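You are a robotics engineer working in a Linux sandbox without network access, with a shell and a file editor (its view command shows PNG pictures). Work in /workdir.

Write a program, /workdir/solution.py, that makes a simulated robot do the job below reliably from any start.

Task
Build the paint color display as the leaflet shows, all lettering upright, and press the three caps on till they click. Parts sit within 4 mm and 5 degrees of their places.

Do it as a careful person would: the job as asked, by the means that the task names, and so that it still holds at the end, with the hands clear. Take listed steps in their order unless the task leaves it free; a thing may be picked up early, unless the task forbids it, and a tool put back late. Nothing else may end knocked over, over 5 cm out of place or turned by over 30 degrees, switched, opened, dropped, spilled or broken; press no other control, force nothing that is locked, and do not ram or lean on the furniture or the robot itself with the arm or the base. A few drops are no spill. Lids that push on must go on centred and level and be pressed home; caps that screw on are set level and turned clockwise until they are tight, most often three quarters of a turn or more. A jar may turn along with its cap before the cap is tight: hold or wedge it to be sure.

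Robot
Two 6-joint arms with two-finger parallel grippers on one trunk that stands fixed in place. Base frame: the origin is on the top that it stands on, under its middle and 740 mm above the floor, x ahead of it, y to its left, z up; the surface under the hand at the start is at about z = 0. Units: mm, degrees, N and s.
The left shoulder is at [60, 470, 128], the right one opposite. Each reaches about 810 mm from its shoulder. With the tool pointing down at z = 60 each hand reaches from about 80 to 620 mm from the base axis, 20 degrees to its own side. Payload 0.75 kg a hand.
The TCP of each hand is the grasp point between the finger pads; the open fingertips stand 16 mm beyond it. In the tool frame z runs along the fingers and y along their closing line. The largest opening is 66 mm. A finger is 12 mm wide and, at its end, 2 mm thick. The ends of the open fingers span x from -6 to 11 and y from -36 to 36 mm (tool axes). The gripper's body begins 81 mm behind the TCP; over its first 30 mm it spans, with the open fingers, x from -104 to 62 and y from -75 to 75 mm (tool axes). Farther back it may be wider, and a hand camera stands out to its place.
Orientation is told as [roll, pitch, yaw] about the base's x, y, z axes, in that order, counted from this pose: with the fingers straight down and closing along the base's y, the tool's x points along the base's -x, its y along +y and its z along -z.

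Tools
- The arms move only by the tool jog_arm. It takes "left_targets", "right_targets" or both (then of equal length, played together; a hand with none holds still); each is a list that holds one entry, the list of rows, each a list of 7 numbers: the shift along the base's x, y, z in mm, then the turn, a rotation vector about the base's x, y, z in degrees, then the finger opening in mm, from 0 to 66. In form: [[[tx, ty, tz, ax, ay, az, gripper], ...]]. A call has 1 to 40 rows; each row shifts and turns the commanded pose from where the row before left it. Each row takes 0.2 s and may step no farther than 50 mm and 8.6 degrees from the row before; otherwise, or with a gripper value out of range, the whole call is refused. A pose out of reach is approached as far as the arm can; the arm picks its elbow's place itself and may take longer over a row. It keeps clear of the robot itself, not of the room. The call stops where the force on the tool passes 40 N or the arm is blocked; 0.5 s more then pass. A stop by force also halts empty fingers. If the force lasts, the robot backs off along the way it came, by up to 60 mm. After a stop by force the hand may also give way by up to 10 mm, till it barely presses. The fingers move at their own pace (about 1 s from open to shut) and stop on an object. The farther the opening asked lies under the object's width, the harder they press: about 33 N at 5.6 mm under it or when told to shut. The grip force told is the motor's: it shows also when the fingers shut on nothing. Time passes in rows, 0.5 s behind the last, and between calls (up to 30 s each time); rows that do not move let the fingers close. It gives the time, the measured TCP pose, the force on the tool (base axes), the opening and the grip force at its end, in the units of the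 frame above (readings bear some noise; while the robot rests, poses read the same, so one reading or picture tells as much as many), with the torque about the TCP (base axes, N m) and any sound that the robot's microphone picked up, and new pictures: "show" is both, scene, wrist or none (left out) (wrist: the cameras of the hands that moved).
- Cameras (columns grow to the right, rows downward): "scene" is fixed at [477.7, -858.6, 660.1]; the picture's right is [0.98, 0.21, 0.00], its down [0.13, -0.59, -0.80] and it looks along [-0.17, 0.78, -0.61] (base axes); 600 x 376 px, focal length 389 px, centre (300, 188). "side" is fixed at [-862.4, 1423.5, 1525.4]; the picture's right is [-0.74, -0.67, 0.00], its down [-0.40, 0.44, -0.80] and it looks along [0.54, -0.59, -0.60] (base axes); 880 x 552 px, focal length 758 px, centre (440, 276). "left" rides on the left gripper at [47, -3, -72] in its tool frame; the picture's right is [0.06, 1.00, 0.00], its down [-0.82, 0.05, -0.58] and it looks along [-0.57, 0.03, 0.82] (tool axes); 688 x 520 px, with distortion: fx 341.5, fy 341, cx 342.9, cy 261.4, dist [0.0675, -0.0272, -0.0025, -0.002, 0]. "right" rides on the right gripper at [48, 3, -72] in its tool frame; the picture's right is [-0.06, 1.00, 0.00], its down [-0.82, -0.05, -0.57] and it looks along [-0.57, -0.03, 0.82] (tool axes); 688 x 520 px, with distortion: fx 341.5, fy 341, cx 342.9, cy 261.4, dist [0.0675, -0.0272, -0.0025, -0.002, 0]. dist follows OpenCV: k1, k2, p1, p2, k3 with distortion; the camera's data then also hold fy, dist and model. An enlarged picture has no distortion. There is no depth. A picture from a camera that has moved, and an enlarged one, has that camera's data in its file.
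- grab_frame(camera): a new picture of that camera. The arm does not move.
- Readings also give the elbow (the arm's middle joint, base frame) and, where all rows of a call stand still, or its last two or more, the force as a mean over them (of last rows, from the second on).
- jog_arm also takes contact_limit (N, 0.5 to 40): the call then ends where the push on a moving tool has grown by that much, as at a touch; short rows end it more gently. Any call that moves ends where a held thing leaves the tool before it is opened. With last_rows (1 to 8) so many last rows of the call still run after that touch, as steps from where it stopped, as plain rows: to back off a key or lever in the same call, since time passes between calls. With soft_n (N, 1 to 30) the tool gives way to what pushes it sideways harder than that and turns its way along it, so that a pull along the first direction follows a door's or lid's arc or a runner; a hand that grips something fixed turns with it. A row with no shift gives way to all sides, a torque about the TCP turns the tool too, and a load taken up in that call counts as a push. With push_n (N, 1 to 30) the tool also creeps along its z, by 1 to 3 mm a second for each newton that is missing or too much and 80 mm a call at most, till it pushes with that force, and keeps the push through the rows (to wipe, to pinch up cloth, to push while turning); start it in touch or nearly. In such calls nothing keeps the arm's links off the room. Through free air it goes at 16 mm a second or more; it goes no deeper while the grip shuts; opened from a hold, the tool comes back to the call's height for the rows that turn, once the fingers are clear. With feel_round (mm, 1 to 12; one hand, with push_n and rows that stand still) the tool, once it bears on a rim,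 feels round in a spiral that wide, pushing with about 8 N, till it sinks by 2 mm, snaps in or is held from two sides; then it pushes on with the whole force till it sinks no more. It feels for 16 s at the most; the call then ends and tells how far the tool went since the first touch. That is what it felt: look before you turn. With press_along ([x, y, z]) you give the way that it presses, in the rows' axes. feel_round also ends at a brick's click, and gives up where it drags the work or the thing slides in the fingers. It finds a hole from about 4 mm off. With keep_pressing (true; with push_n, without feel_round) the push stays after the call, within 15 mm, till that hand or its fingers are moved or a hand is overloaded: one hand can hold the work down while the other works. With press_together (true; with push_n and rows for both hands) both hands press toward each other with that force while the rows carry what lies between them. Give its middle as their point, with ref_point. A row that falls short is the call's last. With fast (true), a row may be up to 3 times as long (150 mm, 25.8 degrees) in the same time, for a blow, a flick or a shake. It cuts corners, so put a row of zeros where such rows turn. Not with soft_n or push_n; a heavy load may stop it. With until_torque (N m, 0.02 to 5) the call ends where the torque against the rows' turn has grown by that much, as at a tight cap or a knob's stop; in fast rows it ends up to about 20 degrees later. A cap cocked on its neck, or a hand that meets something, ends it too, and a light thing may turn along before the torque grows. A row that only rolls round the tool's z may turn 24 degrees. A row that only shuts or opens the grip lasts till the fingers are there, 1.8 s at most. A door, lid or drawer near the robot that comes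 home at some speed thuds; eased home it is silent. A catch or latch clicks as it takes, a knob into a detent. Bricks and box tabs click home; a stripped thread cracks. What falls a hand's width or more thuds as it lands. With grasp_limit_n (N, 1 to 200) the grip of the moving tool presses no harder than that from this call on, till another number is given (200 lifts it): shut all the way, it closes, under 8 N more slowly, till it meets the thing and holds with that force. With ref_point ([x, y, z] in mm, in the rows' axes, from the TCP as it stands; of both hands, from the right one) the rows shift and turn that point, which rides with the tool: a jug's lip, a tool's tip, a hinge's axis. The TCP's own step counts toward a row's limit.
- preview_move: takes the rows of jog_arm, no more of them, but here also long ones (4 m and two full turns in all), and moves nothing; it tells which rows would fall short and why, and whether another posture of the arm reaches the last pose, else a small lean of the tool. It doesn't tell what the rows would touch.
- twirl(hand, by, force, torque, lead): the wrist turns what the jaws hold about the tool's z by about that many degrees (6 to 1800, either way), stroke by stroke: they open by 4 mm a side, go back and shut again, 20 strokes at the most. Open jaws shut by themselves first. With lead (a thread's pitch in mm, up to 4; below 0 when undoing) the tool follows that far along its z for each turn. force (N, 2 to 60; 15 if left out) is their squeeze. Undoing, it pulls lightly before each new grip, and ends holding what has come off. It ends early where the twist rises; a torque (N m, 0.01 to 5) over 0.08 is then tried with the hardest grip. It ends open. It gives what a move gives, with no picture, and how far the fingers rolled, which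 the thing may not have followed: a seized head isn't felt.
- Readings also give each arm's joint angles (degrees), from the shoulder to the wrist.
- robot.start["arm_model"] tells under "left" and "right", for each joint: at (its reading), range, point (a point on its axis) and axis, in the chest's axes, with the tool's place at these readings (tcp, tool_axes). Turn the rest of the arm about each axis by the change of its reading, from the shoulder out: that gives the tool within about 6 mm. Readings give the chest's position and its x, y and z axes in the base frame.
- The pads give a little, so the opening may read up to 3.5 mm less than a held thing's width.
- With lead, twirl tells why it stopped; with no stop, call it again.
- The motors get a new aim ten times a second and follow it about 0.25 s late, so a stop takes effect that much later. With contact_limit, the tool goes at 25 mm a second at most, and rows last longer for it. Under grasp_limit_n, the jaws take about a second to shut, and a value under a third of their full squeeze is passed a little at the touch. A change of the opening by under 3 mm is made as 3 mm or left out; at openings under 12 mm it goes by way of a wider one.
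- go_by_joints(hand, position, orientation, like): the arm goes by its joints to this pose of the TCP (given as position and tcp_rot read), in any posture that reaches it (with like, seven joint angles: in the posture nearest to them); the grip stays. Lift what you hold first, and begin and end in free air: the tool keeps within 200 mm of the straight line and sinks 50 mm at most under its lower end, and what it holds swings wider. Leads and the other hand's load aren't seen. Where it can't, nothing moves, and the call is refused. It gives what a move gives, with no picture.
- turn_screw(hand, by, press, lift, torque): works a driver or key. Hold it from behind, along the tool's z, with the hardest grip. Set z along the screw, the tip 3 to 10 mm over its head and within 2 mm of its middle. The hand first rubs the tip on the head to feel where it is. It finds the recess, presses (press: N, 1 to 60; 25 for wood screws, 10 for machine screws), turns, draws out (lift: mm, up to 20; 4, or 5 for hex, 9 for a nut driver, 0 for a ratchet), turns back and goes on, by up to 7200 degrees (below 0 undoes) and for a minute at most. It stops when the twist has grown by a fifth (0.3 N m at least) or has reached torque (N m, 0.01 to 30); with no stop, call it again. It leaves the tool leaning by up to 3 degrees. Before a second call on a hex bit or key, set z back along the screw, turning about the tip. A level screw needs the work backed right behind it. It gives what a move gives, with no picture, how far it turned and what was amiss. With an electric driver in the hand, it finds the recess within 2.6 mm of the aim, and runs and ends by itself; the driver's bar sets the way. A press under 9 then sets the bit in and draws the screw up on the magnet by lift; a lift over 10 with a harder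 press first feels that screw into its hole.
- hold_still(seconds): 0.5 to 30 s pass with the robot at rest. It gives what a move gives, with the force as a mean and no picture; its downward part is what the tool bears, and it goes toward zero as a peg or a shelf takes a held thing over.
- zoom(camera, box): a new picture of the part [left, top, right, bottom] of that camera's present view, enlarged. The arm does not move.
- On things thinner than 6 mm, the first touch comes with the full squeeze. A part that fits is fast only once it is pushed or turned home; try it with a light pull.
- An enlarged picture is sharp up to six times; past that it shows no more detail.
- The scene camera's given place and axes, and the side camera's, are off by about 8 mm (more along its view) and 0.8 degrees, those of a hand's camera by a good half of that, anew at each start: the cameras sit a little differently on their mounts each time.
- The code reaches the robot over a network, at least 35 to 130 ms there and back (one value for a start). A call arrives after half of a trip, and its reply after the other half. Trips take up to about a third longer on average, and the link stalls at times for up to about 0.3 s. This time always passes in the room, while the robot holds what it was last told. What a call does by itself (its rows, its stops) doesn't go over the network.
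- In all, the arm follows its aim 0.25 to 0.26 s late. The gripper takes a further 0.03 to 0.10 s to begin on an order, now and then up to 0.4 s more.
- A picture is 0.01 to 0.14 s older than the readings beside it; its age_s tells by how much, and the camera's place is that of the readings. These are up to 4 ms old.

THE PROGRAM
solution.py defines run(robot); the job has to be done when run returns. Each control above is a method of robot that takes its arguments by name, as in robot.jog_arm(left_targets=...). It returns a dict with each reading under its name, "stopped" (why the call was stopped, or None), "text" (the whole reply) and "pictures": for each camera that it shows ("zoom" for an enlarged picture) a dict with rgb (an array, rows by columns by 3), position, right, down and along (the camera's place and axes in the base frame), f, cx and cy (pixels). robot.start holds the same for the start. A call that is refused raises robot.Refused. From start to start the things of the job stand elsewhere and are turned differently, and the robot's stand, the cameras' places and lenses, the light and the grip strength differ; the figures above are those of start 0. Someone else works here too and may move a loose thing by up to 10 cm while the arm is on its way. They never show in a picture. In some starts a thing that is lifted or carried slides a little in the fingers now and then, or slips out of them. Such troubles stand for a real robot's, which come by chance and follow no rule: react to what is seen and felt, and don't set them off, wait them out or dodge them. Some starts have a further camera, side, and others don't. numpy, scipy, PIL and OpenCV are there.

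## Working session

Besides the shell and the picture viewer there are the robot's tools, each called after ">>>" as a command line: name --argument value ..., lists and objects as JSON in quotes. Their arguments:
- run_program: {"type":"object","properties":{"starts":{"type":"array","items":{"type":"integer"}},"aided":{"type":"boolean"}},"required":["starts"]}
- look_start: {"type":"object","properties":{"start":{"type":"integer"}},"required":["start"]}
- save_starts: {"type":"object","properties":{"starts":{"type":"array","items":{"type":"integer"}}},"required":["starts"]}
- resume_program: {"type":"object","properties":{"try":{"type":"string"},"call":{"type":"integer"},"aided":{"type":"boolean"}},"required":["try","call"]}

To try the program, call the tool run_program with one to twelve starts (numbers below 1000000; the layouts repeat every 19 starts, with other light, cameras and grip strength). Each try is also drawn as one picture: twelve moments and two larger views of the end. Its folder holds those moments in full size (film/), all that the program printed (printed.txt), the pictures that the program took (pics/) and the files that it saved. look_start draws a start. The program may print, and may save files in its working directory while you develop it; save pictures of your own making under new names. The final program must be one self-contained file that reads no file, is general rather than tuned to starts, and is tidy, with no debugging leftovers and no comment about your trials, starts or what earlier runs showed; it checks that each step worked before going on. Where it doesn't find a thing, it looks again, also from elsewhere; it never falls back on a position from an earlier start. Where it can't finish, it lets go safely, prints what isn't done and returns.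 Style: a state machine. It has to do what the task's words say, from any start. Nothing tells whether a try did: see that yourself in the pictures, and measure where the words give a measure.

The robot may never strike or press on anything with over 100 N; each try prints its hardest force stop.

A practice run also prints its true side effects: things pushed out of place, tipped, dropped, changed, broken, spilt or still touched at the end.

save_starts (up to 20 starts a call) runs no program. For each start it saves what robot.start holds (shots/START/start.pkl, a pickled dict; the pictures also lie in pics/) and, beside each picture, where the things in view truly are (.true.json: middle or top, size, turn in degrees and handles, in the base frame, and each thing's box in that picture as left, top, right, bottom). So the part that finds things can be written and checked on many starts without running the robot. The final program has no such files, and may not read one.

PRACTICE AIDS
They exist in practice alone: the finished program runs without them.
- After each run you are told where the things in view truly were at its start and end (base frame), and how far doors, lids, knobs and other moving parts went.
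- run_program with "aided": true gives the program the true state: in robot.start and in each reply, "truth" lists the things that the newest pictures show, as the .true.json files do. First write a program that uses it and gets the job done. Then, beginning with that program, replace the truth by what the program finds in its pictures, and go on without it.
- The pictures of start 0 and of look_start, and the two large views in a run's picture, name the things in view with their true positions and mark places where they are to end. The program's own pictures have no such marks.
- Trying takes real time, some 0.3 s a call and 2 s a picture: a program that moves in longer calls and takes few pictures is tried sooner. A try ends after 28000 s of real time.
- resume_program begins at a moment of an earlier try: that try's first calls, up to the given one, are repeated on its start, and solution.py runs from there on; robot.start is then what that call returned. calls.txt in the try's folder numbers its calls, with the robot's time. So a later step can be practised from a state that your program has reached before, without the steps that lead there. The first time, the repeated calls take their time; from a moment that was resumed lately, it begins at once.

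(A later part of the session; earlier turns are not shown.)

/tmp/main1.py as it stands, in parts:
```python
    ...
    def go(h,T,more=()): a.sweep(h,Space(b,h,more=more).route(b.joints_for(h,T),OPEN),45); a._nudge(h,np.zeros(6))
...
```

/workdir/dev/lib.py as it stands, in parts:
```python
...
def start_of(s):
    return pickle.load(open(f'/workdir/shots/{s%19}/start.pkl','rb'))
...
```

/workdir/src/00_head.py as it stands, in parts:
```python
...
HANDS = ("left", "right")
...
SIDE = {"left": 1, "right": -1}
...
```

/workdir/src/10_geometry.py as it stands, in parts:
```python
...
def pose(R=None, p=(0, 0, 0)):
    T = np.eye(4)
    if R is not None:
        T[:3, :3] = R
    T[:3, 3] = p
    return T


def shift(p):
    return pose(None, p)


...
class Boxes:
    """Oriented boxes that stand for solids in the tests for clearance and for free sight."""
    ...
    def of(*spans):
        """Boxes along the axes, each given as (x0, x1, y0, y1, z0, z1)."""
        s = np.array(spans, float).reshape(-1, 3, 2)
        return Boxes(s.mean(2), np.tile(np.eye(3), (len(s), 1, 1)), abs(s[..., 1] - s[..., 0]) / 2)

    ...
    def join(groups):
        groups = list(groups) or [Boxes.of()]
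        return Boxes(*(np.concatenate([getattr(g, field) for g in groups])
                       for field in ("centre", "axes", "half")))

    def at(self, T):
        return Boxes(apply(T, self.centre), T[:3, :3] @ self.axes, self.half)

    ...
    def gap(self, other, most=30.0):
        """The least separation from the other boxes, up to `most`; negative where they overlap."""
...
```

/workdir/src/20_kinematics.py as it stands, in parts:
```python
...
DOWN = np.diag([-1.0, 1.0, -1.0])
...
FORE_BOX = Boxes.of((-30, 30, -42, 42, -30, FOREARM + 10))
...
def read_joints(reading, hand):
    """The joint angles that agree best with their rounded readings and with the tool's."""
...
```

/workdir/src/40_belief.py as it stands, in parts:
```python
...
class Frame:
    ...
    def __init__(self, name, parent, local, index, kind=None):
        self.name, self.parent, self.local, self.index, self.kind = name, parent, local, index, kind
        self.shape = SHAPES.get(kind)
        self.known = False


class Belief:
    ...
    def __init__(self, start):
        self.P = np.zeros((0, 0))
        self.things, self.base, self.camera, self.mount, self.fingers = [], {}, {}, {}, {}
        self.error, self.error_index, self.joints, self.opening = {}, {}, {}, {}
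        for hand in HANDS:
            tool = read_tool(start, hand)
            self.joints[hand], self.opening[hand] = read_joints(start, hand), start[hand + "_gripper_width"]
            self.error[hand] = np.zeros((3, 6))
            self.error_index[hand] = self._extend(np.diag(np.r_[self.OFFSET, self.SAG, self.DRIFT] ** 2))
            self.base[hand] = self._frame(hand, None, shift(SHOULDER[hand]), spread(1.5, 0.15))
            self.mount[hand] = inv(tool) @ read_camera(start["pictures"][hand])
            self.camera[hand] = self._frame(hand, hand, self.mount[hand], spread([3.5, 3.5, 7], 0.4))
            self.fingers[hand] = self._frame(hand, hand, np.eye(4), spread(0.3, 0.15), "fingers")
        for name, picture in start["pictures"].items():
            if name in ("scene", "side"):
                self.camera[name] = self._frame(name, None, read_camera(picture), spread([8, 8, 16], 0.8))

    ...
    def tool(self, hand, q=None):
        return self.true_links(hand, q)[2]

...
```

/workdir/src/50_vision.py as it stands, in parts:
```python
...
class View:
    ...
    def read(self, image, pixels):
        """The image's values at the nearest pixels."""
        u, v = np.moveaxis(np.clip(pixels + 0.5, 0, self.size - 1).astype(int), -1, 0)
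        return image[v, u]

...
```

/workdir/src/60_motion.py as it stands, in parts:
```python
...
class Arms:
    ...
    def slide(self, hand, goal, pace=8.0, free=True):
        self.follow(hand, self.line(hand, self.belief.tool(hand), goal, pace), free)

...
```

```bash
cd /workdir; cat src/60_motion.py src/70_space.py; echo ------; cat dev/hooks.py dev/build.py dev/lib.py; echo -----; cat /tmp/main1.py; head -40 /tmp/truth.txt
```

```text
# ---------------------------------------------------------------------------- moving the arms

class Arms:
    """Moves the arms along paths of joint readings.

    Friction holds each joint short of its aim, so the aim leads by an amount that depends on
    the way the joint turns.  The amounts are trimmed as the arm is seen to move.
    """

    def __init__(self, robot, belief):
        self.robot, self.belief = robot, belief
        self.reading = robot.start
        self.aim = dict(belief.joints)
        self.anchored = dict.fromkeys(HANDS, False)
        self.way = {hand: np.zeros(6, int) for hand in HANDS}
        self.trim = {hand: np.zeros((2, 6)) for hand in HANDS}
        self.grip = dict.fromkeys(HANDS, OPEN)
        self.heard = ""

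    def _take(self, reply):
        self.reading = reply
        self.heard += " ".join(str(value) for key, value in reply.items() if "sound" in key)
        for hand in HANDS:
            self.belief.take_joints(hand, read_joints(reply, hand))
            self.belief.opening[hand] = reply[hand + "_gripper_width"]

    def _lead(self, hand, q, way):
        """How far the aim has to lie beyond each joint for it to turn up (1) or down (0)."""
        reach = UPPER_ARM * np.sin(q[1] + BEND) + FOREARM * np.sin(q[1] + q[2])
        leads = np.array([[-0.13, -0.0056 * (reach - 70), -0.55, -0.13, -0.16, -0.2],
                          [0.15, -0.002 * (reach - 300), -0.03, 0.18, 0.14, 0.2]]) * DEG
        return (leads + self.trim[hand])[way, np.arange(6)]

    def _play(self, hand, aims, **options):
        """Sends aims as rows; raises a Setback if the robot does not go through with them."""
        rows, T = [], forward(hand, self.aim[hand])
        for aim in aims:
            before, T = T, forward(hand, aim)
            step, spin = T[:3, 3] - before[:3, 3], unrot(T[:3, :3] @ before[:3, :3].T) / DEG
            parts = int(max(np.linalg.norm(step) / 49, np.linalg.norm(spin) / 8.5)) + 1
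            rows += [[*(step / parts).tolist(), *(spin / parts).tolist(), float(self.grip[hand])]] * parts
        for first in range(0, len(rows), 40):
            self._take(self.robot.jog_arm(**{hand + "_targets": [rows[first:first + 40]]}, **options))
            trouble = self.reading["stopped"] or next((key for key in self.reading if "out of reach" in key), None)
            if trouble:
                self.aim[hand], self.anchored[hand] = self.belief.joints[hand], False
                raise Setback(f"the {hand} arm stopped: {trouble}")
        self.aim[hand] = aims[-1]

    def anchor(self, hand):
        """Makes the robot's commanded pose known, by giving it outright.  For free air."""
        if self.anchored[hand]:
            return
        aim = self.belief.joints[hand] + self._lead(hand, self.belief.joints[hand], np.ones(6, int)) / 2
        T = forward(hand, aim)
        R = T[:3, :3] @ DOWN
        angles = np.degrees([np.arctan2(R[2, 1], R[2, 2]), -np.arcsin(R[2, 0]), np.arctan2(R[1, 0], R[0, 0])])
        try:
            self._take(self.robot.go_by_joints(hand=hand, position=T[:3, 3].tolist(), orientation=angles.tolist(),
                                               like=list(self.reading[hand + "_joint angles"])))
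        except self.robot.Refused:
            return
        self.aim[hand], self.anchored[hand] = aim, True

    def _aims(self, hand, path, here):
        """The aims for a path; a joint that turns round first gets time to take up its slack."""
        aims, way = [], self.way[hand]
        for q in path:
            turned = np.where(abs(q - here) > 1e-4, q > here, way).astype(int)
            if not aims and (turned != way).any():
                aims += [here + 0.85 * self._lead(hand, here, turned) + 0.15 * self._lead(hand, here, way)] * 2
            way, here = turned, q
            aims.append(q + self._lead(hand, q, way))
        self.way[hand] = way
        return aims + aims[-1:] * 2

    def follow(self, hand, path, free=True):
        """Goes through joint readings, one for each row.  In free air the leads are trimmed."""
        start = self.belief.joints[hand]
        self._play(hand, self._aims(hand, path, start))
        if free and self.anchored[hand]:
            late = path[-1] - path[len(path) * 3 // 4 - 1] if len(path) > 1 else path[-1] - start
            clear = (abs(late) > 0.25 * DEG) & ((late > 0) == self.way[hand])
            short = np.clip(path[-1] - self.belief.joints[hand], -0.5 * DEG, 0.5 * DEG)
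            self.trim[hand][self.way[hand], np.arange(6)] += 0.25 * short * clear

    def sweep(self, hand, corners, pace):
        """Goes straight in the joints from corner to corner, by at most `pace` mm a row."""
        path, here = [], self.belief.joints[hand]
        for corner in corners:
            shares = np.linspace(0, 1, 9)
            poses = [forward(hand, here + s * (corner - here)) for s in shares]
            far, turned = np.max([apart(a, b) for a, b in zip(poses, poses[1:])], 0) * 8
            count = int(1.3 * max(far / pace, turned / (8 * DEG))) + 2
            t = np.arange(1, count + 1) / count
            path += [here + s * (corner - here) for s in t - 0.3 * np.sin(2 * np.pi * t) / (2 * np.pi)] + [corner]
            here = corner
        self.follow(hand, path[:-1])

    def line(self, hand, start, goal, pace):
        """The joint readings along a straight line of the tool."""
        step, spin = goal[:3, 3] - start[:3, 3], unrot(start[:3, :3].T @ goal[:3, :3])
        count = int(max(np.linalg.norm(step) / pace, np.linalg.norm(spin) / (0.4 * pace * DEG))) + 1
        path = [self.belief.joints_for(hand, pose(start[:3, :3] @ rot(spin * s), start[:3, 3] + step * s))
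                for s in np.arange(1, count + 1) / count]
        if min(joint_room(q) for q in path) < -4 * DEG:
            raise Setback(f"the {hand} arm cannot reach that far")
        return path

    def slide(self, hand, goal, pace=8.0, free=True):
        self.follow(hand, self.line(hand, self.belief.tool(hand), goal, pace), free)

    def _nudge(self, hand, change, extra=0.0):
        """Turns some joints a little; the aims of the others go to where friction holds them."""
        here = self.belief.joints[hand]
        self.way[hand] = np.where(change == 0, self.way[hand], change > 0).astype(int)
        middle = (self._lead(hand, here, np.zeros(6, int)) + self._lead(hand, here, np.ones(6, int))) / 2
        aim = here + np.where(change == 0, middle, change + self._lead(hand, here, self.way[hand]) + extra)
        self._play(hand, [(aim + self.aim[hand]) / 2, aim, aim])

    def _swung(self, hand, points, height):
        """The joint readings, with the shoulder turned till the tool's points are at a height."""
        q = self.belief.joints[hand].copy()
        for _ in range(3):
            _, _, tool, axes, pivots = self.belief.true_links(hand, q)
            middle = apply(tool, points).mean(0)
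            q[1] += (height - middle[2]) / np.cross(axes[1], middle - pivots[1])[2]
        return q

    def swing(self, hand, points, height):
        """Raises or lowers points of the tool by the shoulder alone, which keeps them in line."""
        self._nudge(hand, self._swung(hand, points, height) - self.belief.joints[hand])

    def align(self, hand, goal, points, within, tries=8):
        """Corrects the other joints till a swing brings the tool's points onto the goal's.

        The joints move by jerks, so the wrist's, with their short levers, do most of it.
        """
        wanted, extra = apply(goal, points), np.zeros(6)
        for attempt in range(tries + 1):
            _, _, tool, axes, pivots = self.belief.true_links(hand, self._swung(hand, points, wanted[:, 2].mean()))
            at = apply(tool, points)
            miss = np.linalg.norm((wanted - at) * [1, 1, 0.5], axis=1).max()
            tilt = unrot(goal[:3, :3] @ tool[:3, :3].T)
            if (miss < within and np.linalg.norm(tilt) < 1.2 * DEG) or attempt == tries:
                return miss
            J = np.cross(axes[:, None], at - pivots[:, None]).reshape(6, -1).T / np.sqrt(len(points))
            J, error = np.vstack([J, 25 * axes.T]), np.r_[(wanted - at).ravel() / np.sqrt(len(points)), 25 * tilt]
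            lever = np.linalg.norm(J, axis=0) * [1, 0, 1, 1, 1, 1]
            best = (np.inf, None)
            for chosen in itertools.product((False, True), repeat=5):
                moving = np.array([chosen[0], True, *chosen[1:]])
                change = np.zeros(6)
                change[moving] = np.linalg.solve(J[:, moving].T @ J[:, moving] + 100 * np.eye(moving.sum()),
                                                 J[:, moving].T @ error)
                cost = ((J @ change - error) ** 2).sum() + ((0.07 * DEG * lever[moving]) ** 2).sum()
                if any(chosen) and cost < best[0]:
                    best = (cost, change)
            change, before = best[1], self.belief.joints[hand]
            change[1] = self._keep_height(hand, points, change)
            extra *= np.sign(extra) == np.sign(change)
            self._nudge(hand, change, extra)
            extra += np.clip(0.6 * (before + change - self.belief.joints[hand]), -0.1 * DEG, 0.1 * DEG) * (change != 0)

    def _keep_height(self, hand, points, change):
        """The shoulder's turn that undoes what the other joints' change does to the height."""
        _, _, tool, axes, pivots = self.belief.true_links(hand)
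        rise = np.cross(axes, apply(tool, points).mean(0) - pivots)[:, 2]
        gained = rise @ change - rise[1] * change[1]
        return -gained / rise[1] if abs(gained) > 1.5 else 0.0

    def set_grip(self, hand, opening):
        """Opens or shuts the fingers and returns the opening that they come to."""
        self.grip[hand] = opening
        self._play(hand, [self.aim[hand]] * 2)
        return self.belief.opening[hand]
# ---------------------------------------------------------------------------- free space

class Space:
    """What one arm must keep clear of, with the thing that it holds."""

    def __init__(self, belief, hand, without=(), other_arm=True, more=()):
        self.belief, self.hand = belief, hand
        held = [thing for thing in belief.things if thing.parent == hand]
        self.load = Boxes.join(thing.shape.boxes.at(thing.local) for thing in held if thing not in without)
        self.solids = Boxes.join([belief.thing_boxes([*held, *without]), MAST, ARM_FEET, ROOM, *more]
                                 + ([belief.arm_boxes(OTHER[hand]).grown(4)] if other_arm else []))

    def clearance(self, q, opening):
        upper, fore, tool = self.belief.true_links(self.hand, q)[:3]
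        upper, gripper = UPPER_BOX.at(upper), Boxes.join([gripper_boxes(opening), self.load]).at(tool)
        return min(Boxes.join([upper, FORE_BOX.at(fore), gripper]).gap(self.solids), gripper.gap(upper))

    def _free(self, a, b, opening, margins):
        """Whether the straight way in the joints is clear; the margin grows away from its ends."""
        length = abs(b - a) @ [550, 550, 450, 220, 250, 120] + 1e-6
        way = 0.0
        while way < length:
            margin = min(16.0, margins[0] + 0.1 * way, margins[1] + 0.1 * (length - way))
            spare = self.clearance(a + (b - a) * way / length, opening) - margin
            if spare < 0:
                return False
            way += max(spare + 0.7 * margin, 6.0)
        return True

    def route(self, goal, opening):
        """Corners of a clear way to the goal's joint readings: A* over sampled poses."""
        belief, hand, rng = self.belief, self.hand, np.random.default_rng(0)
        start = belief.joints[hand]
        nodes = [start, goal]
        for q, back, up in itertools.product((start, goal), (0, 70), (0, 60, 150)):
            nodes.append(belief.joints_for(hand, shift(Z * up) @ belief.tool(hand, q) @ shift(Z * -back)))
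        for extra in (12, 60):
            for share in rng.uniform(-0.1, 1.1, extra):
                nodes.append(start + share * (goal - start) + rng.normal([0, -20, 0, 0, 0, 0], 22) * DEG)
            nodes = nodes[:2] + [q for q in nodes[2:] if joint_room(q) > 0 and self.clearance(q, opening) > 12]
            margins = [min(16.0, self.clearance(q, opening) - 1.5) for q in nodes]
            queue, closed = [(0.0, 0.0, [0])], set()
            while queue:
                _, cost, path = heapq.heappop(queue)
                last = path[-1]
                if last in closed or (last and not self._free(nodes[path[-2]], nodes[last], opening,
                                                              (margins[path[-2]], margins[last]))):
                    continue
                if last == 1:
                    return [nodes[k] for k in path[1:]]
                closed.add(last)
                for k in set(range(len(nodes))) - closed:
                    way = cost + 0.15 + np.linalg.norm(nodes[k] - nodes[last])
                    heapq.heappush(queue, (way + np.linalg.norm(nodes[k] - goal), way, path + [k]))
        raise Setback(f"no clear way for the {hand} arm")
------
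# ======== development hooks (never in the final program)
import pickle,time,os,json
np.set_printoptions(precision=2,suppress=True,linewidth=200)
DEV=dict(n=0,truth=[],calls=0,t0=time.time(),pending=None,time=0)
def say(*a): print(f"[{DEV['calls']} {DEV['time']:.0f}s]",*a,flush=True)
class Wrap:
    def __init__(s,r): s._r=r; s.start=r.start; s.Refused=r.Refused; DEV['truth']=r.start.get('truth') or []
    def __getattr__(s,n):
        f=getattr(s._r,n)
        def g(**k):
            DEV['calls']+=1; r=f(**k); DEV['time']=r.get('time_s',DEV['time'])
            if r.get('truth'): DEV['truth']=r['truth']
            for key in r:
                if 'sound' in key or 'heard' in key: say('SOUND',key,r[key])
            if r.get('stopped'): say('STOPPED',r['stopped'])
            return r
        return g
def flush_overlay():
    p=DEV['pending']
    if not p: return
    DEV['pending']=None; im=np.clip(p['view'].rgb*1.25,0,255).astype(np.uint8); txt=[]
    for name,px,m,ok,t in p['fits']:
        for u,k in zip(px,m): cv2.circle(im,tuple(np.round(u).astype(int)),1,((0,255,0) if ok else (0,200,255)) if k>.4 else (255,0,0),-1)
        txt.append(t)
    if p['view'].camera in HANDS: im=np.ascontiguousarray(im[::-1,::-1])
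    cv2.putText(im,f"{p['n']} {p['view'].camera}",(4,16),0,.6,(255,0,255),2)
    os.makedirs('ov',exist_ok=True); cv2.imwrite(f"ov/{p['n']:04d}.jpg",im[...,::-1],[1,88])
    say(f"  pic{p['n']} {p['view'].camera} f{p['view'].f:.0f}",' '.join(txt))
_scan0=Eyes._scan
def _scan(self,view):
    flush_overlay(); DEV['pending']=dict(view=view,n=DEV['calls'],fits=[]); return _scan0(self,view)
Eyes._scan=_scan
def note_fit(f,ok):
    p=DEV['pending']
    if p and f.view is p['view'] and hasattr(f,'match') and len(f.match)==len(f.pixels):
        d=untwist(inv(f.expected)@f.pose)
        p['fits'].append((f.thing.name,f.pixels,f.match,ok,f"{'' if ok else '!'}{f.thing.name}:{f.support:.2f}/{f.surprise:.1f}"+(f"/{np.linalg.norm(d[:3]):.1f}mm" if f.thing.kind!='fingers' else '')))
_acc0=Fit.accept
def _acc(f): note_fit(f,True); _acc0(f)
Fit.accept=_acc
_run0=Fit.run
def _run(f,start=None):
    DEV['last']=f; return _run0(f,start)
Fit.run=_run
_track0=Eyes.track
def _track(self,scan,thing,*a,**k):
    r=_track0(self,scan,thing,*a,**k)
    if r is False: note_fit(DEV['last'],False)
    return r
Eyes.track=_track
def dump_belief(b,name):
    d=dict(P=b.P,error=b.error,joints=b.joints,opening=b.opening,mount=b.mount,
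        frames={k:{n:f.local for n,f in getattr(b,k).items()} for k in('base','camera','fingers')},
        things=[(t.name,t.kind,t.known,t.parent if t.parent is None or t.parent in HANDS else b.things.index(t.parent),t.local) for t in b.things])
    pickle.dump(d,open(name,'wb'))
"""python dev/build.py [main.py]: concatenates src into solution.py; with an argument, adds the dev hooks and that file"""
import glob,sys
text='\n\n'.join(open(f).read().rstrip('\n')+'\n' for f in sorted(glob.glob('/workdir/src/[0-9]*.py')))
if len(sys.argv)>1:
    text+='\n\n'+open('/workdir/dev/hooks.py').read()
    if sys.argv[1]!='-': text+='\n\n'+open(sys.argv[1]).read()
compile(text,'solution.py','exec'); open('/workdir/solution.py','w').write(text); print(text.count('\n'),'lines')
"""loads the src modules as one namespace, plus drawing helpers"""
import glob,pickle,sys,time
for _f in sorted(glob.glob('/workdir/src/[0-9]*.py')): exec(compile(open(_f).read(),_f,'exec'))
from PIL import Image
np.set_printoptions(precision=2,suppress=True,linewidth=200)
def montage(ims,out='/tmp/m.png',cols=2,rot180=True,maxw=1600):
    h=max(i.shape[0] for i in ims);w=max(i.shape[1] for i in ims);rows=(len(ims)+cols-1)//cols
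    W=np.zeros((h*rows,w*cols,3),np.uint8)
    for k,i in enumerate(ims):
        if rot180:i=i[::-1,::-1]
        W[k//cols*h:k//cols*h+i.shape[0],k%cols*w:k%cols*w+i.shape[1]]=i
    if W.shape[1]>maxw: W=cv2.resize(W,None,fx=maxw/W.shape[1],fy=maxw/W.shape[1],interpolation=cv2.INTER_AREA)
    Image.fromarray(W).save(out)
def bright(v,g=1.3): return np.clip(v.rgb*g,0,255).astype(np.uint8)
def draw_fit(im,f,s=1):
    if f.count>=10 and hasattr(f,'match') and len(f.match)==len(f.pixels):
        for u,m in zip(f.pixels,f.match): cv2.circle(im,tuple(np.round((u+.5)*s-.5).astype(int)),1,(0,255,0) if m>.4 else (255,0,0),-1)
def draw_boxes(im,v,B,col=(255,255,0)):
    S=np.array(list(itertools.product((-1,1),repeat=3)))
    for c,R,h in zip(B.centre,B.axes,B.half):
        P=c+(S*h)@R.T
        for i in range(8):
            for b in(1,2,4):
                if not i&b and P[i,2]>5 and P[i|b,2]>5:
                    cv2.line(im,*[tuple(np.clip(np.round(v.pixels(P[k])),-9999,9999).astype(int)) for k in(i,i|b)],col,1)
KIND={'display plinth':'plinth','grooved post':'post','top rail':'rail','china post cap':'cap','title sign':'sign'}
def kind_of(t): return KIND.get(t['name'],'slat' if 'slat' in t['name'] else None)
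def truth_pose(t):
    R=rot(Z*t['yaw']*DEG)
    if t.get('tilt',0)>60: R=R@rot(X*np.pi/2)
    return pose(R,t['centre'])
def start_of(s):
    return pickle.load(open(f'/workdir/shots/{s%19}/start.pkl','rb'))
def plot(series,w=520,h=400,title=''):
    im=np.full((h,w,3),255,np.uint8); A=np.vstack(series); lo,hi=A.min(0),A.max(0); hi=np.maximum(hi,lo+1e-9)
    f=lambda p:(int(30+(p[0]-lo[0])/(hi[0]-lo[0])*(w-45)),int(h-20-(p[1]-lo[1])/(hi[1]-lo[1])*(h-45)))
    for S,c in zip(series,itertools.cycle([(0,0,255),(255,0,0),(0,150,0),(0,0,0),(200,120,0)])):
        for p,q in zip(S,S[1:]): cv2.line(im,f(p),f(q),c,1)
        for p in S: cv2.circle(im,f(p),2,c,-1)
    cv2.putText(im,f'{title} x {lo[0]:.2f}..{hi[0]:.2f} y {lo[1]:.2f}..{hi[1]:.2f}',(5,14),0,.45,(0,0,0)); return im
-----
NAMES=[('plinth','plinth'),('tray','tray'),('holder','holder'),('leaflet','leaflet')]+[('post','post')]*3+[('rail','rail'),('sign','sign')]+[(c,'slat') for c in 'red black orange blue yellow green white pink'.split()]+[('cap','cap')]*3
POSES=[(220,60,300,10,0),(330,130,290,8,0),(120,170,300,12,-80),(130,290,310,22,0),(280,300,300,15,0),(260,500,300,17,20),(430,470,280,14,0),(430,280,270,5,0)]
def run(robot):
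    robot=Wrap(robot); b=Belief(robot.start); a=Arms(robot,b)
    for n,k in NAMES: b.add(n,k)
    e=Eyes(robot,b); haze=[Boxes.of((0,720,-640,640,0,190)),Boxes.of((560,720,-640,640,0,280))]
    def go(h,T,more=()): a.sweep(h,Space(b,h,more=more).route(b.joints_for(h,T),OPEN),45); a._nudge(h,np.zeros(6))
    for h in HANDS: a.anchor(h)
    for h in HANDS: a.slide(h,shift(Z*55)@b.tool(h),25)
    for h in ('right','left'):
        go(OTHER[h],pose(DOWN,[250,430*SIDE[OTHER[h]],300]),haze)
        for x,y,z,p,yaw in POSES:
            go(h,pose(rot(Z*yaw*SIDE[h]*DEG)@rot(Y*p*DEG)@DOWN,[x,y*SIDE[h],z]),haze); e.study(h)
    go('left',pose(DOWN,[250,430,300]),haze)
    for c in b.camera:
        if c not in HANDS: e.study(c)
    flush_overlay(); dump_belief(b,'belief.pkl'); say('missing',[t.name for t in b.things if not t.known],time.time()-DEV['t0'])
    print(' '*2500)
start 0 ['left', 'right', 'scene', 'side']
   black sample slat      [459.0, 426.0, 16.0] [88.0, 10.0, 32.0] yaw -176.0 tilt 0 
   blue sample slat       [376.0, 216.0, 22.0] [88.0, 10.0, 32.0] yaw -90.0 tilt 0 
   china post cap         [111.0, 0.0, 12.0] [23.0, 23.0, 23.0] yaw 74.0 tilt 0 
   china post cap         [316.0, -253.0, 12.0] [23.0, 23.0, 23.0] yaw -147.0 tilt 0 
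   display plinth         [399.0, -45.0, 17.0] [270.0, 100.0, 34.0] yaw -80.0 tilt 0 
   green sample slat      [163.0, 343.0, 16.0] [88.0, 10.0, 32.0] yaw 54.0 tilt 0 
   grooved post           [456.0, -427.0, 93.0] [24.0, 22.0, 176.0] yaw -97.0 tilt 0 
   grooved post           [464.0, -361.0, 93.0] [24.0, 22.0, 176.0] yaw -97.0 tilt 0 
   grooved post           [471.0, -296.0, 93.0] [24.0, 22.0, 176.0] yaw -97.0 tilt 0 
   orange sample slat     [182.0, 173.0, 16.0] [88.0, 10.0, 32.0] yaw -126.0 tilt 0 
   pink sample slat       [534.0, 303.0, 16.0] [88.0, 10.0, 32.0] yaw -18.0 tilt 0 
   red sample slat        [84.0, 204.0, 16.0] [88.0, 10.0, 32.0] yaw -2.0 tilt 0 
   title sign             [535.0, -391.0, 16.0] [120.0, 8.0, 32.0] yaw 105.0 tilt 0 
   top rail               [233.0, -18.0, 6.0] [240.0, 28.0, 12.0] yaw 78.0 tilt 0 
   white sample slat      [254.0, 347.0, 16.0] [88.0, 10.0, 32.0] yaw 79.0 tilt 0 
   yellow sample slat     [414.0, 137.0, 16.0] [88.0, 10.0, 32.0] yaw -165.0 tilt 0 
start 1 ['left', 'right', 'scene', 'side']
   black sample slat      [268.0, 426.0, 16.0] [88.0, 10.0, 32.0] yaw 162.0 tilt 0 
   blue sample slat       [172.0, 80.0, 16.0] [88.0, 10.0, 32.0] yaw -48.0 tilt 0 
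   china post cap         [173.0, -37.0, 12.0] [23.0, 23.0, 23.0] yaw 165.0 tilt 0 
   china post cap         [478.0, -92.0, 12.0] [23.0, 23.0, 23.0] yaw -43.0 tilt 0 
   display plinth         [379.0, -47.0, 17.0] [270.0, 100.0, 34.0] yaw -90.0 tilt 0 
   green sample slat      [334.0, 324.0, 22.0] [88.0, 10.0, 32.0] yaw -90.0 tilt 0 
   grooved post           [371.0, -272.0, 93.0] [24.0, 22.0, 176.0] yaw -82.0 tilt 0 
   grooved post           [380.0, -337.0, 93.0] [24.0, 22.0, 176.0] yaw -82.0 tilt 0 
   grooved post           [389.0, -403.0, 93.0] [24.0, 22.0, 176.0] yaw -82.0 tilt 0 
   orange sample slat     [276.0, 114.0, 16.0] [88.0, 10.0, 32.0] yaw -177.0 tilt 0 
   pink sample slat       [117.0, 253.0, 16.0] [88.0, 10.0, 32.0] yaw 83.0 tilt 0 
   red sample slat        [575.0, 229.0, 16.0] [88.0, 10.0, 32.0] yaw 69.0 tilt 0 
   title sign             [182.0, -195.0, 16.0] [120.0, 8.0, 32.0] yaw -35.0 tilt 0 
   top rail               [240.0, -30.0, 6.0] [240.0, 28.0, 12.0] yaw -90.0 tilt 0 
   white sample slat      [503.0, 272.0, 16.0] [88.0, 10.0, 32.0] yaw 115.0 tilt 0 
   yellow sample slat     [541.0, 411.0, 16.0] [88.0, 10.0, 32.0] yaw 136.0 tilt 0 
start 2 ['left', 'right', 'scene', 'side']
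   black sample slat      [487.0, 481.0, 16.0] [88.0, 10.0, 32.0] yaw 1.0 tilt 0 
   blue sample slat       [491.0, 168.0, 16.0] [88.0, 10.0, 32.0] yaw 99.0 tilt 0 
   china post cap         [187.0, -130.0, 12.0] [23.0, 23.0, 23.0] yaw -57.0 tilt 0 
   china post cap         [403.0, -160.0, 12.0] [23.0, 23.0, 23.0] yaw 132.0 tilt 0 
   display plinth         [356.0, 14.0, 17.0] [270.0, 100.0, 34.0] yaw -101.0 tilt 0 
```

```bash
cd /workdir; ls start0/pics runs; cat > /tmp/a.py <<'E'
exec(open('/workdir/dev/lib.py').read())
for s in range(19):
    st=start_of(s)
    print(s,[ (h,np.round(st[h+'_position']).astype(int).tolist(),np.round(np.degrees(read_joints(st,h))).astype(int).tolist(), np.round(st[h+'_tcp_rot']).tolist()) for h in HANDS])
E
python /tmp/a.py; grep -E "start|plinth|post  |rail|sign" /tmp/truth.txt | grep -v "china" | awk '/^start/{print; c=0; next} /grooved/{c++; if(c==2) print; next} {print}' | sed 's/\[[0-9.]*, [0-9.]*, [0-9.]*\] yaw/yaw/'
```

```text
runs:
002_start1
003_start0
004_start0
005_start0
005_start19
005_start38
006_start0
007_start3
008_start1
008_start104
008_start12
008_start13
008_start15
008_start16
008_start218
008_start5
008_start6
008_start8
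009_start4
010_start4
011_start4
012_start4
013_start4
014_start12
014_start9

start0/pics:
000_left.json
000_left.png
000_right.json
000_right.png
000_scene.json
000_scene.png
000_side.json
000_side.png
0 [('left', [366, 204, 222], [-41, 10, 79, 0, 92, -41], [1.0, 1.0, -0.0]), ('right', [347, -68, 221], [54, 31, 47, 0, 103, 54], [-1.0, 0.0, 0.0])]
1 [('left', [345, 237, 223], [-39, 2, 89, 0, 90, -39], [0.0, 0.0, 0.0]), ('right', [337, -110, 222], [52, 20, 64, 0, 97, 52], [-1.0, 0.0, 0.0])]
2 [('left', [438, 386, 224], [-13, 6, 84, 0, 91, -13], [0.0, 0.0, 0.0]), ('right', [289, -17, 221], [63, 35, 38, 0, 107, 63], [-1.0, 0.0, 0.0])]
3 [('left', [301, 187, 258], [-50, 3, 80, 0, 97, -49], [0.0, 0.0, -0.0]), ('right', [270, -107, 275], [60, 14, 63, 0, 104, 60], [-0.0, 0.0, 0.0])]
4 [('left', [322, 148, 223], [-51, 12, 76, 0, 93, -51], [0.0, 0.0, -0.0]), ('right', [333, -121, 242], [52, 18, 63, 0, 100, 52], [-0.0, 0.0, 0.0])]
5 [('left', [349, 61, 221], [-55, 33, 43, 0, 105, -55], [1.0, 0.0, -0.0]), ('right', [290, -204, 278], [49, -1, 81, 0, 100, 49], [-0.0, 0.0, 0.0])]
6 [('left', [327, 137, 223], [-51, 14, 73, 0, 94, -51], [1.0, 0.0, -0.0]), ('right', [327, -136, 223], [51, 14, 72, 0, 94, 51], [-0.0, 0.0, 0.0])]
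7 [('left', [343, 92, 222], [-53, 24, 57, 0, 99, -53], [1.0, 0.0, -0.0]), ('right', [353, -224, 224], [40, 5, 85, 0, 91, 40], [-0.0, 0.0, 0.0])]
8 [('left', [297, 195, 258], [-49, 1, 83, 0, 97, -49], [0.0, 0.0, 0.0]), ('right', [338, -107, 248], [53, 22, 56, 0, 103, 53], [-1.0, 0.0, 0.0])]
9 [('left', [322, 149, 223], [-51, 11, 76, 0, 93, -51], [0.0, 0.0, -0.0]), ('right', [303, -184, 250], [50, 4, 81, 0, 96, 50], [-0.0, 0.0, 0.0])]
10 [('left', [353, 31, 221], [-56, 48, 15, 0, 118, -56], [1.0, 0.0, 0.0]), ('right', [320, -270, 224], [38, -6, 97, 0, 89, 37], [-0.0, 0.0, 0.0])]
11 [('left', [338, 247, 224], [-39, 0, 91, 0, 90, -39], [0.0, 0.0, -0.0]), ('right', [352, -43, 222], [56, 39, 31, 0, 110, 56], [-0.0, 0.0, -0.0])]
12 [('left', [348, 66, 222], [-55, 31, 45, 0, 104, -54], [1.0, 0.0, -0.0]), ('right', [347, -234, 258], [39, 3, 81, 0, 97, 40], [-0.0, 0.0, -0.0])]
13 [('left', [348, 232, 224], [-40, 3, 87, 0, 90, -39], [0.0, 0.0, -0.0]), ('right', [346, -75, 222], [54, 29, 50, 0, 102, 54], [-1.0, 0.0, 0.0])]
14 [('left', [345, 332, 265], [-26, -7, 91, 0, 97, -26], [0.0, 0.0, 0.0]), ('right', [350, -51, 221], [55, 36, 37, 0, 107, 55], [-1.0, 0.0, 0.0])]
15 [('left', [371, 194, 223], [-42, 12, 76, 0, 93, -42], [0.0, 0.0, 0.0]), ('right', [338, -105, 222], [53, 21, 62, 0, 98, 53], [-1.0, 0.0, 0.0])]
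16 [('left', [343, 239, 253], [-39, 2, 83, 0, 96, -39], [0.0, 0.0, -0.0]), ('right', [344, -82, 221], [54, 27, 53, 0, 101, 54], [-1.0, 0.0, 0.0])]
17 [('left', [348, 293, 244], [-32, -4, 91, 0, 93, -31], [0.0, 0.0, -0.0]), ('right', [353, -32, 221], [56, 47, 17, 0, 117, 56], [-1.0, 0.0, 0.0])]
18 [('left', [341, 244, 271], [-39, 1, 80, 0, 99, -39], [0.0, 0.0, -0.0]), ('right', [344, -83, 222], [54, 27, 53, 0, 101, 54], [-1.0, 0.0, 0.0])]
start 0 ['left', 'right', 'scene', 'side']
   display plinth         [399.0, -45.0, 17.0] yaw -80.0 tilt 0 
   grooved post           [464.0, -361.0, 93.0] yaw -97.0 tilt 0 
   title sign             [535.0, -391.0, 16.0] yaw 105.0 tilt 0 
   top rail               [233.0, -18.0, 6.0] yaw 78.0 tilt 0 
start 1 ['left', 'right', 'scene', 'side']
   display plinth         [379.0, -47.0, 17.0] yaw -90.0 tilt 0 
   grooved post           [380.0, -337.0, 93.0] yaw -82.0 tilt 0 
   title sign             [182.0, -195.0, 16.0] yaw -35.0 tilt 0 
   top rail               [240.0, -30.0, 6.0] yaw -90.0 tilt 0 
start 2 ['left', 'right', 'scene', 'side']
   display plinth         [356.0, 14.0, 17.0] yaw -101.0 tilt 0 
   grooved post           [435.0, -325.0, 93.0] yaw -98.0 tilt 0 
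   title sign             [209.0, -229.0, 16.0] yaw 143.0 tilt 0 
   top rail               [242.0, 30.0, 6.0] yaw -90.0 tilt 0 
start 3 ['left', 'right', 'scene', 'side']
   display plinth         [364.0, -18.0, 17.0] yaw -89.0 tilt 0 
   grooved post           [451.0, -284.0, 93.0] yaw -84.0 tilt 0 
   title sign             [525.0, -322.0, 16.0] yaw 101.0 tilt 0 
   top rail               [243.0, 65.0, 6.0] yaw 93.0 tilt 0 
start 4 ['left', 'right', 'scene', 'side']
   display plinth         [355.0, -30.0, 17.0] yaw -90.0 tilt 0 
   grooved post           [325.0, -291.0, 93.0] yaw -70.0 tilt 0 
   title sign             [344.0, -451.0, 16.0] yaw 81.0 tilt 0 
   top rail               [466.0, -84.0, 6.0] yaw 91.0 tilt 0 
start 5 ['left', 'right', 'scene', 'side']
   display plinth         [398.0, -163.0, 17.0] yaw -88.0 tilt 0 
   grooved post           [478.0, -423.0, 93.0] yaw -96.0 tilt 0 
   title sign             [174.0, -246.0, 12.0] yaw 102.0 tilt 97 
   top rail               [175.0, -189.0, 6.0] yaw 139.0 tilt 0 
start 6 ['left', 'right', 'scene', 'side']
   display plinth         [390.0, -74.0, 17.0] yaw -91.0 tilt 0 
   grooved post           [454.0, -342.0, 93.0] yaw -91.0 tilt 0 
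   title sign             [225.0, -69.0, 28.0] yaw 15.0 tilt 0 
   top rail               [198.0, -36.0, 6.0] yaw -66.0 tilt 0 
start 7 ['left', 'right', 'scene', 'side']
   display plinth         [298.0, -50.0, 17.0] yaw -91.0 tilt 0 
   grooved post           [421.0, -410.0, 93.0] yaw -97.0 tilt 0 
   title sign             [126.0, -273.0, 16.0] yaw -49.0 tilt 0 
   top rail               [206.0, -53.0, 6.0] yaw -86.0 tilt 0 
start 8 ['left', 'right', 'scene', 'side']
   display plinth         [432.0, 62.0, 17.0] yaw -81.0 tilt 0 
   grooved post           [422.0, -259.0, 93.0] yaw -82.0 tilt 0 
   title sign             [458.0, -109.0, 16.0] yaw -7.0 tilt 0 
   top rail               [180.0, 254.0, 6.0] yaw -120.0 tilt 0 
start 9 ['left', 'right', 'scene', 'side']
   display plinth         [257.0, -11.0, 17.0] yaw -92.0 tilt 0 
   grooved post           [355.0, -278.0, 93.0] yaw -70.0 tilt 0 
   title sign             [68.0, -245.0, 16.0] yaw 103.0 tilt 0 
   top rail               [137.0, -115.0, 6.0] yaw 91.0 tilt 0 
start 10 ['left', 'right', 'scene', 'side']
   display plinth         [380.0, -118.0, 17.0] yaw -95.0 tilt 0 
   grooved post           [349.0, -379.0, 93.0] yaw -98.0 tilt 0 
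   title sign             [209.0, -170.0, 16.0] yaw -168.0 tilt 0 
   top rail               [101.0, -118.0, 6.0] yaw -86.0 tilt 0 
start 11 ['left', 'right', 'scene', 'side']
   display plinth         [340.0, 33.0, 17.0] yaw -83.0 tilt 0 
   grooved post           [422.0, -251.0, 93.0] yaw -94.0 tilt 0 
   title sign             [508.0, -272.0, 16.0] yaw 96.0 tilt 0 
   top rail               [223.0, 45.0, 6.0] yaw 87.0 tilt 0 
start 12 ['left', 'right', 'scene', 'side']
   display plinth         [413.0, -84.0, 17.0] yaw 88.0 tilt 0 
   grooved post           [320.0, -375.0, 93.0] yaw -90.0 tilt 0 
   title sign             [277.0, -97.0, 28.0] yaw 162.0 tilt 0 
   top rail               [268.0, -132.0, 6.0] yaw 90.0 tilt 0 
start 13 ['left', 'right', 'scene', 'side']
   display plinth         [251.0, -14.0, 17.0] yaw -92.0 tilt 0 
   grooved post           [376.0, -294.0, 93.0] yaw -102.0 tilt 0 
   title sign             [60.0, -195.0, 16.0] yaw -153.0 tilt 0 
   top rail               [83.0, -16.0, 6.0] yaw -89.0 tilt 0 
start 14 ['left', 'right', 'scene', 'side']
   display plinth         [355.0, 70.0, 17.0] yaw -90.0 tilt 0 
   grooved post           [478.0, -242.0, 93.0] yaw -79.0 tilt 0 
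   title sign             [268.0, -219.0, 16.0] yaw -173.0 tilt 0 
   top rail               [145.0, 51.0, 6.0] yaw -68.0 tilt 0 
start 15 ['left', 'right', 'scene', 'side']
   display plinth         [217.0, -173.0, 17.0] yaw -66.0 tilt 0 
   grooved post           [426.0, -291.0, 93.0] yaw -94.0 tilt 0 
   title sign             [476.0, -85.0, 16.0] yaw 65.0 tilt 0 
   top rail               [181.0, 108.0, 6.0] yaw 84.0 tilt 0 
start 16 ['left', 'right', 'scene', 'side']
   display plinth         [349.0, -6.0, 17.0] yaw -76.0 tilt 0 
   grooved post           [334.0, -273.0, 93.0] yaw -84.0 tilt 0 
   title sign             [189.0, -26.0, 4.0] yaw -102.0 tilt 90 
   top rail               [177.0, 71.0, 6.0] yaw -122.0 tilt 0 
start 17 ['left', 'right', 'scene', 'side']
   display plinth         [304.0, 62.0, 17.0] yaw -92.0 tilt 0 
   grooved post           [386.0, -204.0, 93.0] yaw -90.0 tilt 0 
   title sign             [121.0, -74.0, 16.0] yaw -111.0 tilt 0 
   top rail               [191.0, 63.0, 6.0] yaw -93.0 tilt 0 
start 18 ['left', 'right', 'scene', 'side']
   display plinth         [336.0, 25.0, 17.0] yaw -85.0 tilt 0 
   grooved post           [351.0, -304.0, 93.0] yaw -55.0 tilt 0 
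   title sign             [525.0, -332.0, 16.0] yaw 81.0 tilt 0 
   top rail               [227.0, -30.0, 6.0] yaw -89.0 tilt 0 
```

View /workdir/start0/pics/000_scene.png

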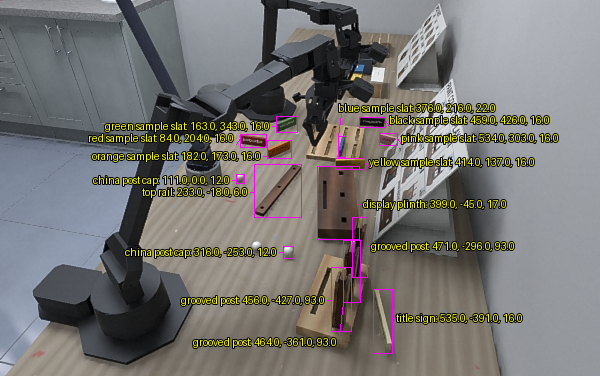

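```bash
cd /workdir; python - <<'E'
import re
p='src/70_space.py'; s=open(p).read()
s=s.replace('''    def __init__(self, belief, hand, without=(), other_arm=True, more=()):
        self.belief, self.hand = belief, hand
''','''    def __init__(self, belief, hand, without=(), other_arm=True, more=()):
        self.belief, self.hand = belief, hand
        self.haze = Boxes.of() if belief.surveyed else Boxes.of((0, 720, -640, 640, 0, 185), (560, 720, -640, 640, 0, 280))
''')
s=s.replace('''        return min(Boxes.join([upper, FORE_BOX.at(fore), gripper]).gap(self.solids), gripper.gap(upper))''','''        return min(Boxes.join([upper, FORE_BOX.at(fore), gripper]).gap(self.solids),
                   gripper.gap(Boxes.join([upper, self.haze])))''')
open(p,'w').write(s)
p='src/40_belief.py'; s=open(p).read()
s=s.replace('''        self.P = np.zeros((0, 0))
''','''        self.P, self.surveyed = np.zeros((0, 0)), False
''')
open(p,'w').write(s)
s=open('/tmp/main1.py').read()
s=s.replace("; haze=[Boxes.of((0,720,-640,640,0,190)),Boxes.of((560,720,-640,640,0,280))]","").replace(",haze","").replace("    for h in HANDS: a.slide(h,shift(Z*55)@b.tool(h),25)\n","")
s=s.replace("    for h in ('right','left'):\n","    for h in sorted(HANDS,key=lambda h:-abs(b.tool(h)[1,3])): go(h,pose(DOWN,[250,430*SIDE[h],300]))\n    for h in ('right','left'):\n")
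open('/tmp/main1.py','w').write(s); print(s)
E
python dev/build.py /tmp/main1.py
```

```text
NAMES=[('plinth','plinth'),('tray','tray'),('holder','holder'),('leaflet','leaflet')]+[('post','post')]*3+[('rail','rail'),('sign','sign')]+[(c,'slat') for c in 'red black orange blue yellow green white pink'.split()]+[('cap','cap')]*3
POSES=[(220,60,300,10,0),(330,130,290,8,0),(120,170,300,12,-80),(130,290,310,22,0),(280,300,300,15,0),(260,500,300,17,20),(430,470,280,14,0),(430,280,270,5,0)]
def run(robot):
    robot=Wrap(robot); b=Belief(robot.start); a=Arms(robot,b)
    for n,k in NAMES: b.add(n,k)
    e=Eyes(robot,b)
    def go(h,T,more=()): a.sweep(h,Space(b,h,more=more).route(b.joints_for(h,T),OPEN),45); a._nudge(h,np.zeros(6))
    for h in HANDS: a.anchor(h)
    for h in sorted(HANDS,key=lambda h:-abs(b.tool(h)[1,3])): go(h,pose(DOWN,[250,430*SIDE[h],300]))
    for h in ('right','left'):
        go(OTHER[h],pose(DOWN,[250,430*SIDE[OTHER[h]],300]))
        for x,y,z,p,yaw in POSES:
            go(h,pose(rot(Z*yaw*SIDE[h]*DEG)@rot(Y*p*DEG)@DOWN,[x,y*SIDE[h],z])); e.study(h)
    go('left',pose(DOWN,[250,430,300]))
    for c in b.camera:
        if c not in HANDS: e.study(c)
    flush_overlay(); dump_belief(b,'belief.pkl'); say('missing',[t.name for t in b.things if not t.known],time.time()-DEV['t0'])
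    print(' '*2500)

1325 lines
```

>>> run_program --starts '[12,10]' --aided true

```text
start 12: the program ran to its end; ended at 106 s after 74 calls; force stops 0; side effects: none; picture: runs/015_start12/film.png
truly, at the start (base frame, mm): display plinth middle [413.0, -84.0, 17.0], turned 88.0 degrees; title sign middle [277.0, -97.0, 28.0], turned 162.0 degrees; top rail middle [268.0, -132.0, 6.0], turned 90.0 degrees; grooved post middle [320.0, -309.0, 93.0], turned -90.0 degrees; grooved post middle [320.0, -375.0, 93.0], turned -90.0 degrees; grooved post middle [320.0, -441.0, 93.0], turned -90.0 degrees; red sample slat middle [240.0, 190.0, 16.0], turned 72.0 degrees; orange sample slat middle [135.0, 304.0, 16.0], turned 175.0 degrees; yellow sample slat middle [452.0, 91.0, 5.0], turned 13.0 degrees; white sample slat middle [292.0, 274.0, 22.0], turned -90.0 degrees; black sample slat middle [139.0, 159.0, 16.0], turned 96.0 degrees; blue sample slat middle [489.0, 363.0, 16.0], turned -30.0 degrees; green sample slat middle [253.0, 55.0, 16.0], turned 137.0 degrees; pink sample slat middle [552.0, 231.0, 16.0], turned 76.0 degrees; china post cap middle [129.0, -13.0, 12.0], turned -100.0 degrees; china post cap middle [518.0, -428.0, 12.0], turned -20.0 degrees
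truly, at the end (base frame, mm): display plinth middle [413.0, -84.0, 17.0], turned 88.0 degrees; title sign middle [277.0, -97.0, 28.0], turned 162.0 degrees; top rail middle [268.0, -132.0, 6.0], turned 90.0 degrees; grooved post middle [320.0, -309.0, 93.0], turned -90.0 degrees; grooved post middle [320.0, -375.0, 93.0], turned -90.0 degrees; grooved post middle [320.0, -441.0, 93.0], turned -90.0 degrees; red sample slat middle [240.0, 190.0, 16.0], turned 72.0 degrees; orange sample slat middle [135.0, 304.0, 16.0], turned 175.0 degrees; yellow sample slat middle [452.0, 91.0, 5.0], turned 13.0 degrees; white sample slat middle [292.0, 274.0, 22.0], turned -90.0 degrees; black sample slat middle [139.0, 159.0, 16.0], turned 96.0 degrees; blue sample slat middle [489.0, 363.0, 16.0], turned -30.0 degrees; green sample slat middle [253.0, 55.0, 16.0], turned 137.0 degrees; pink sample slat middle [552.0, 231.0, 16.0], turned 76.0 degrees; china post cap middle [129.0, -13.0, 12.0], turned -100.0 degrees; china post cap middle [518.0, -428.0, 12.0], turned -20.0 degrees

start 10: the program ran to its end; ended at 112 s after 78 calls; force stops 0; side effects: none; picture: runs/015_start10/film.png
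truly, at the start (base frame, mm): display plinth middle [380.0, -118.0, 17.0], turned -95.0 degrees; title sign middle [209.0, -170.0, 16.0], turned -168.0 degrees; top rail middle [101.0, -118.0, 6.0], turned -86.0 degrees; grooved post middle [358.0, -313.0, 93.0], turned -98.0 degrees; grooved post middle [349.0, -379.0, 93.0], turned -98.0 degrees; grooved post middle [340.0, -444.0, 93.0], turned -98.0 degrees; red sample slat middle [244.0, -4.0, 16.0], turned 79.0 degrees; orange sample slat middle [560.0, 207.0, 16.0], turned -156.0 degrees; yellow sample slat middle [531.0, 142.0, 16.0], turned -25.0 degrees; white sample slat middle [131.0, 277.0, 16.0], turned -119.0 degrees; black sample slat middle [368.0, 274.0, 22.0], turned -90.0 degrees; blue sample slat middle [374.0, 89.0, 16.0], turned 1.0 degrees; green sample slat middle [428.0, 147.0, 16.0], turned 136.0 degrees; pink sample slat middle [103.0, 132.0, 16.0], turned 76.0 degrees; china post cap middle [214.0, -300.0, 12.0], turned 16.0 degrees; china post cap middle [421.0, -412.0, 12.0], turned 56.0 degrees
truly, at the end (base frame, mm): display plinth middle [380.0, -118.0, 17.0], turned -95.0 degrees; title sign middle [209.0, -170.0, 16.0], turned -168.0 degrees; top rail middle [101.0, -118.0, 6.0], turned -86.0 degrees; grooved post middle [358.0, -313.0, 93.0], turned -98.0 degrees; grooved post middle [349.0, -379.0, 93.0], turned -98.0 degrees; grooved post middle [340.0, -444.0, 93.0], turned -98.0 degrees; red sample slat middle [244.0, -4.0, 16.0], turned 79.0 degrees; orange sample slat middle [560.0, 207.0, 16.0], turned -156.0 degrees; yellow sample slat middle [531.0, 142.0, 16.0], turned -25.0 degrees; white sample slat middle [131.0, 277.0, 16.0], turned -119.0 degrees; black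 sample slat middle [368.0, 274.0, 22.0], turned -90.0 degrees; blue sample slat middle [374.0, 89.0, 16.0], turned 1.0 degrees; green sample slat middle [428.0, 147.0, 16.0], turned 136.0 degrees; pink sample slat middle [103.0, 132.0, 16.0], turned 76.0 degrees; china post cap middle [214.0, -300.0, 12.0], turned 16.0 degrees; china post cap middle [421.0, -412.0, 12.0], turned 56.0 degrees
```

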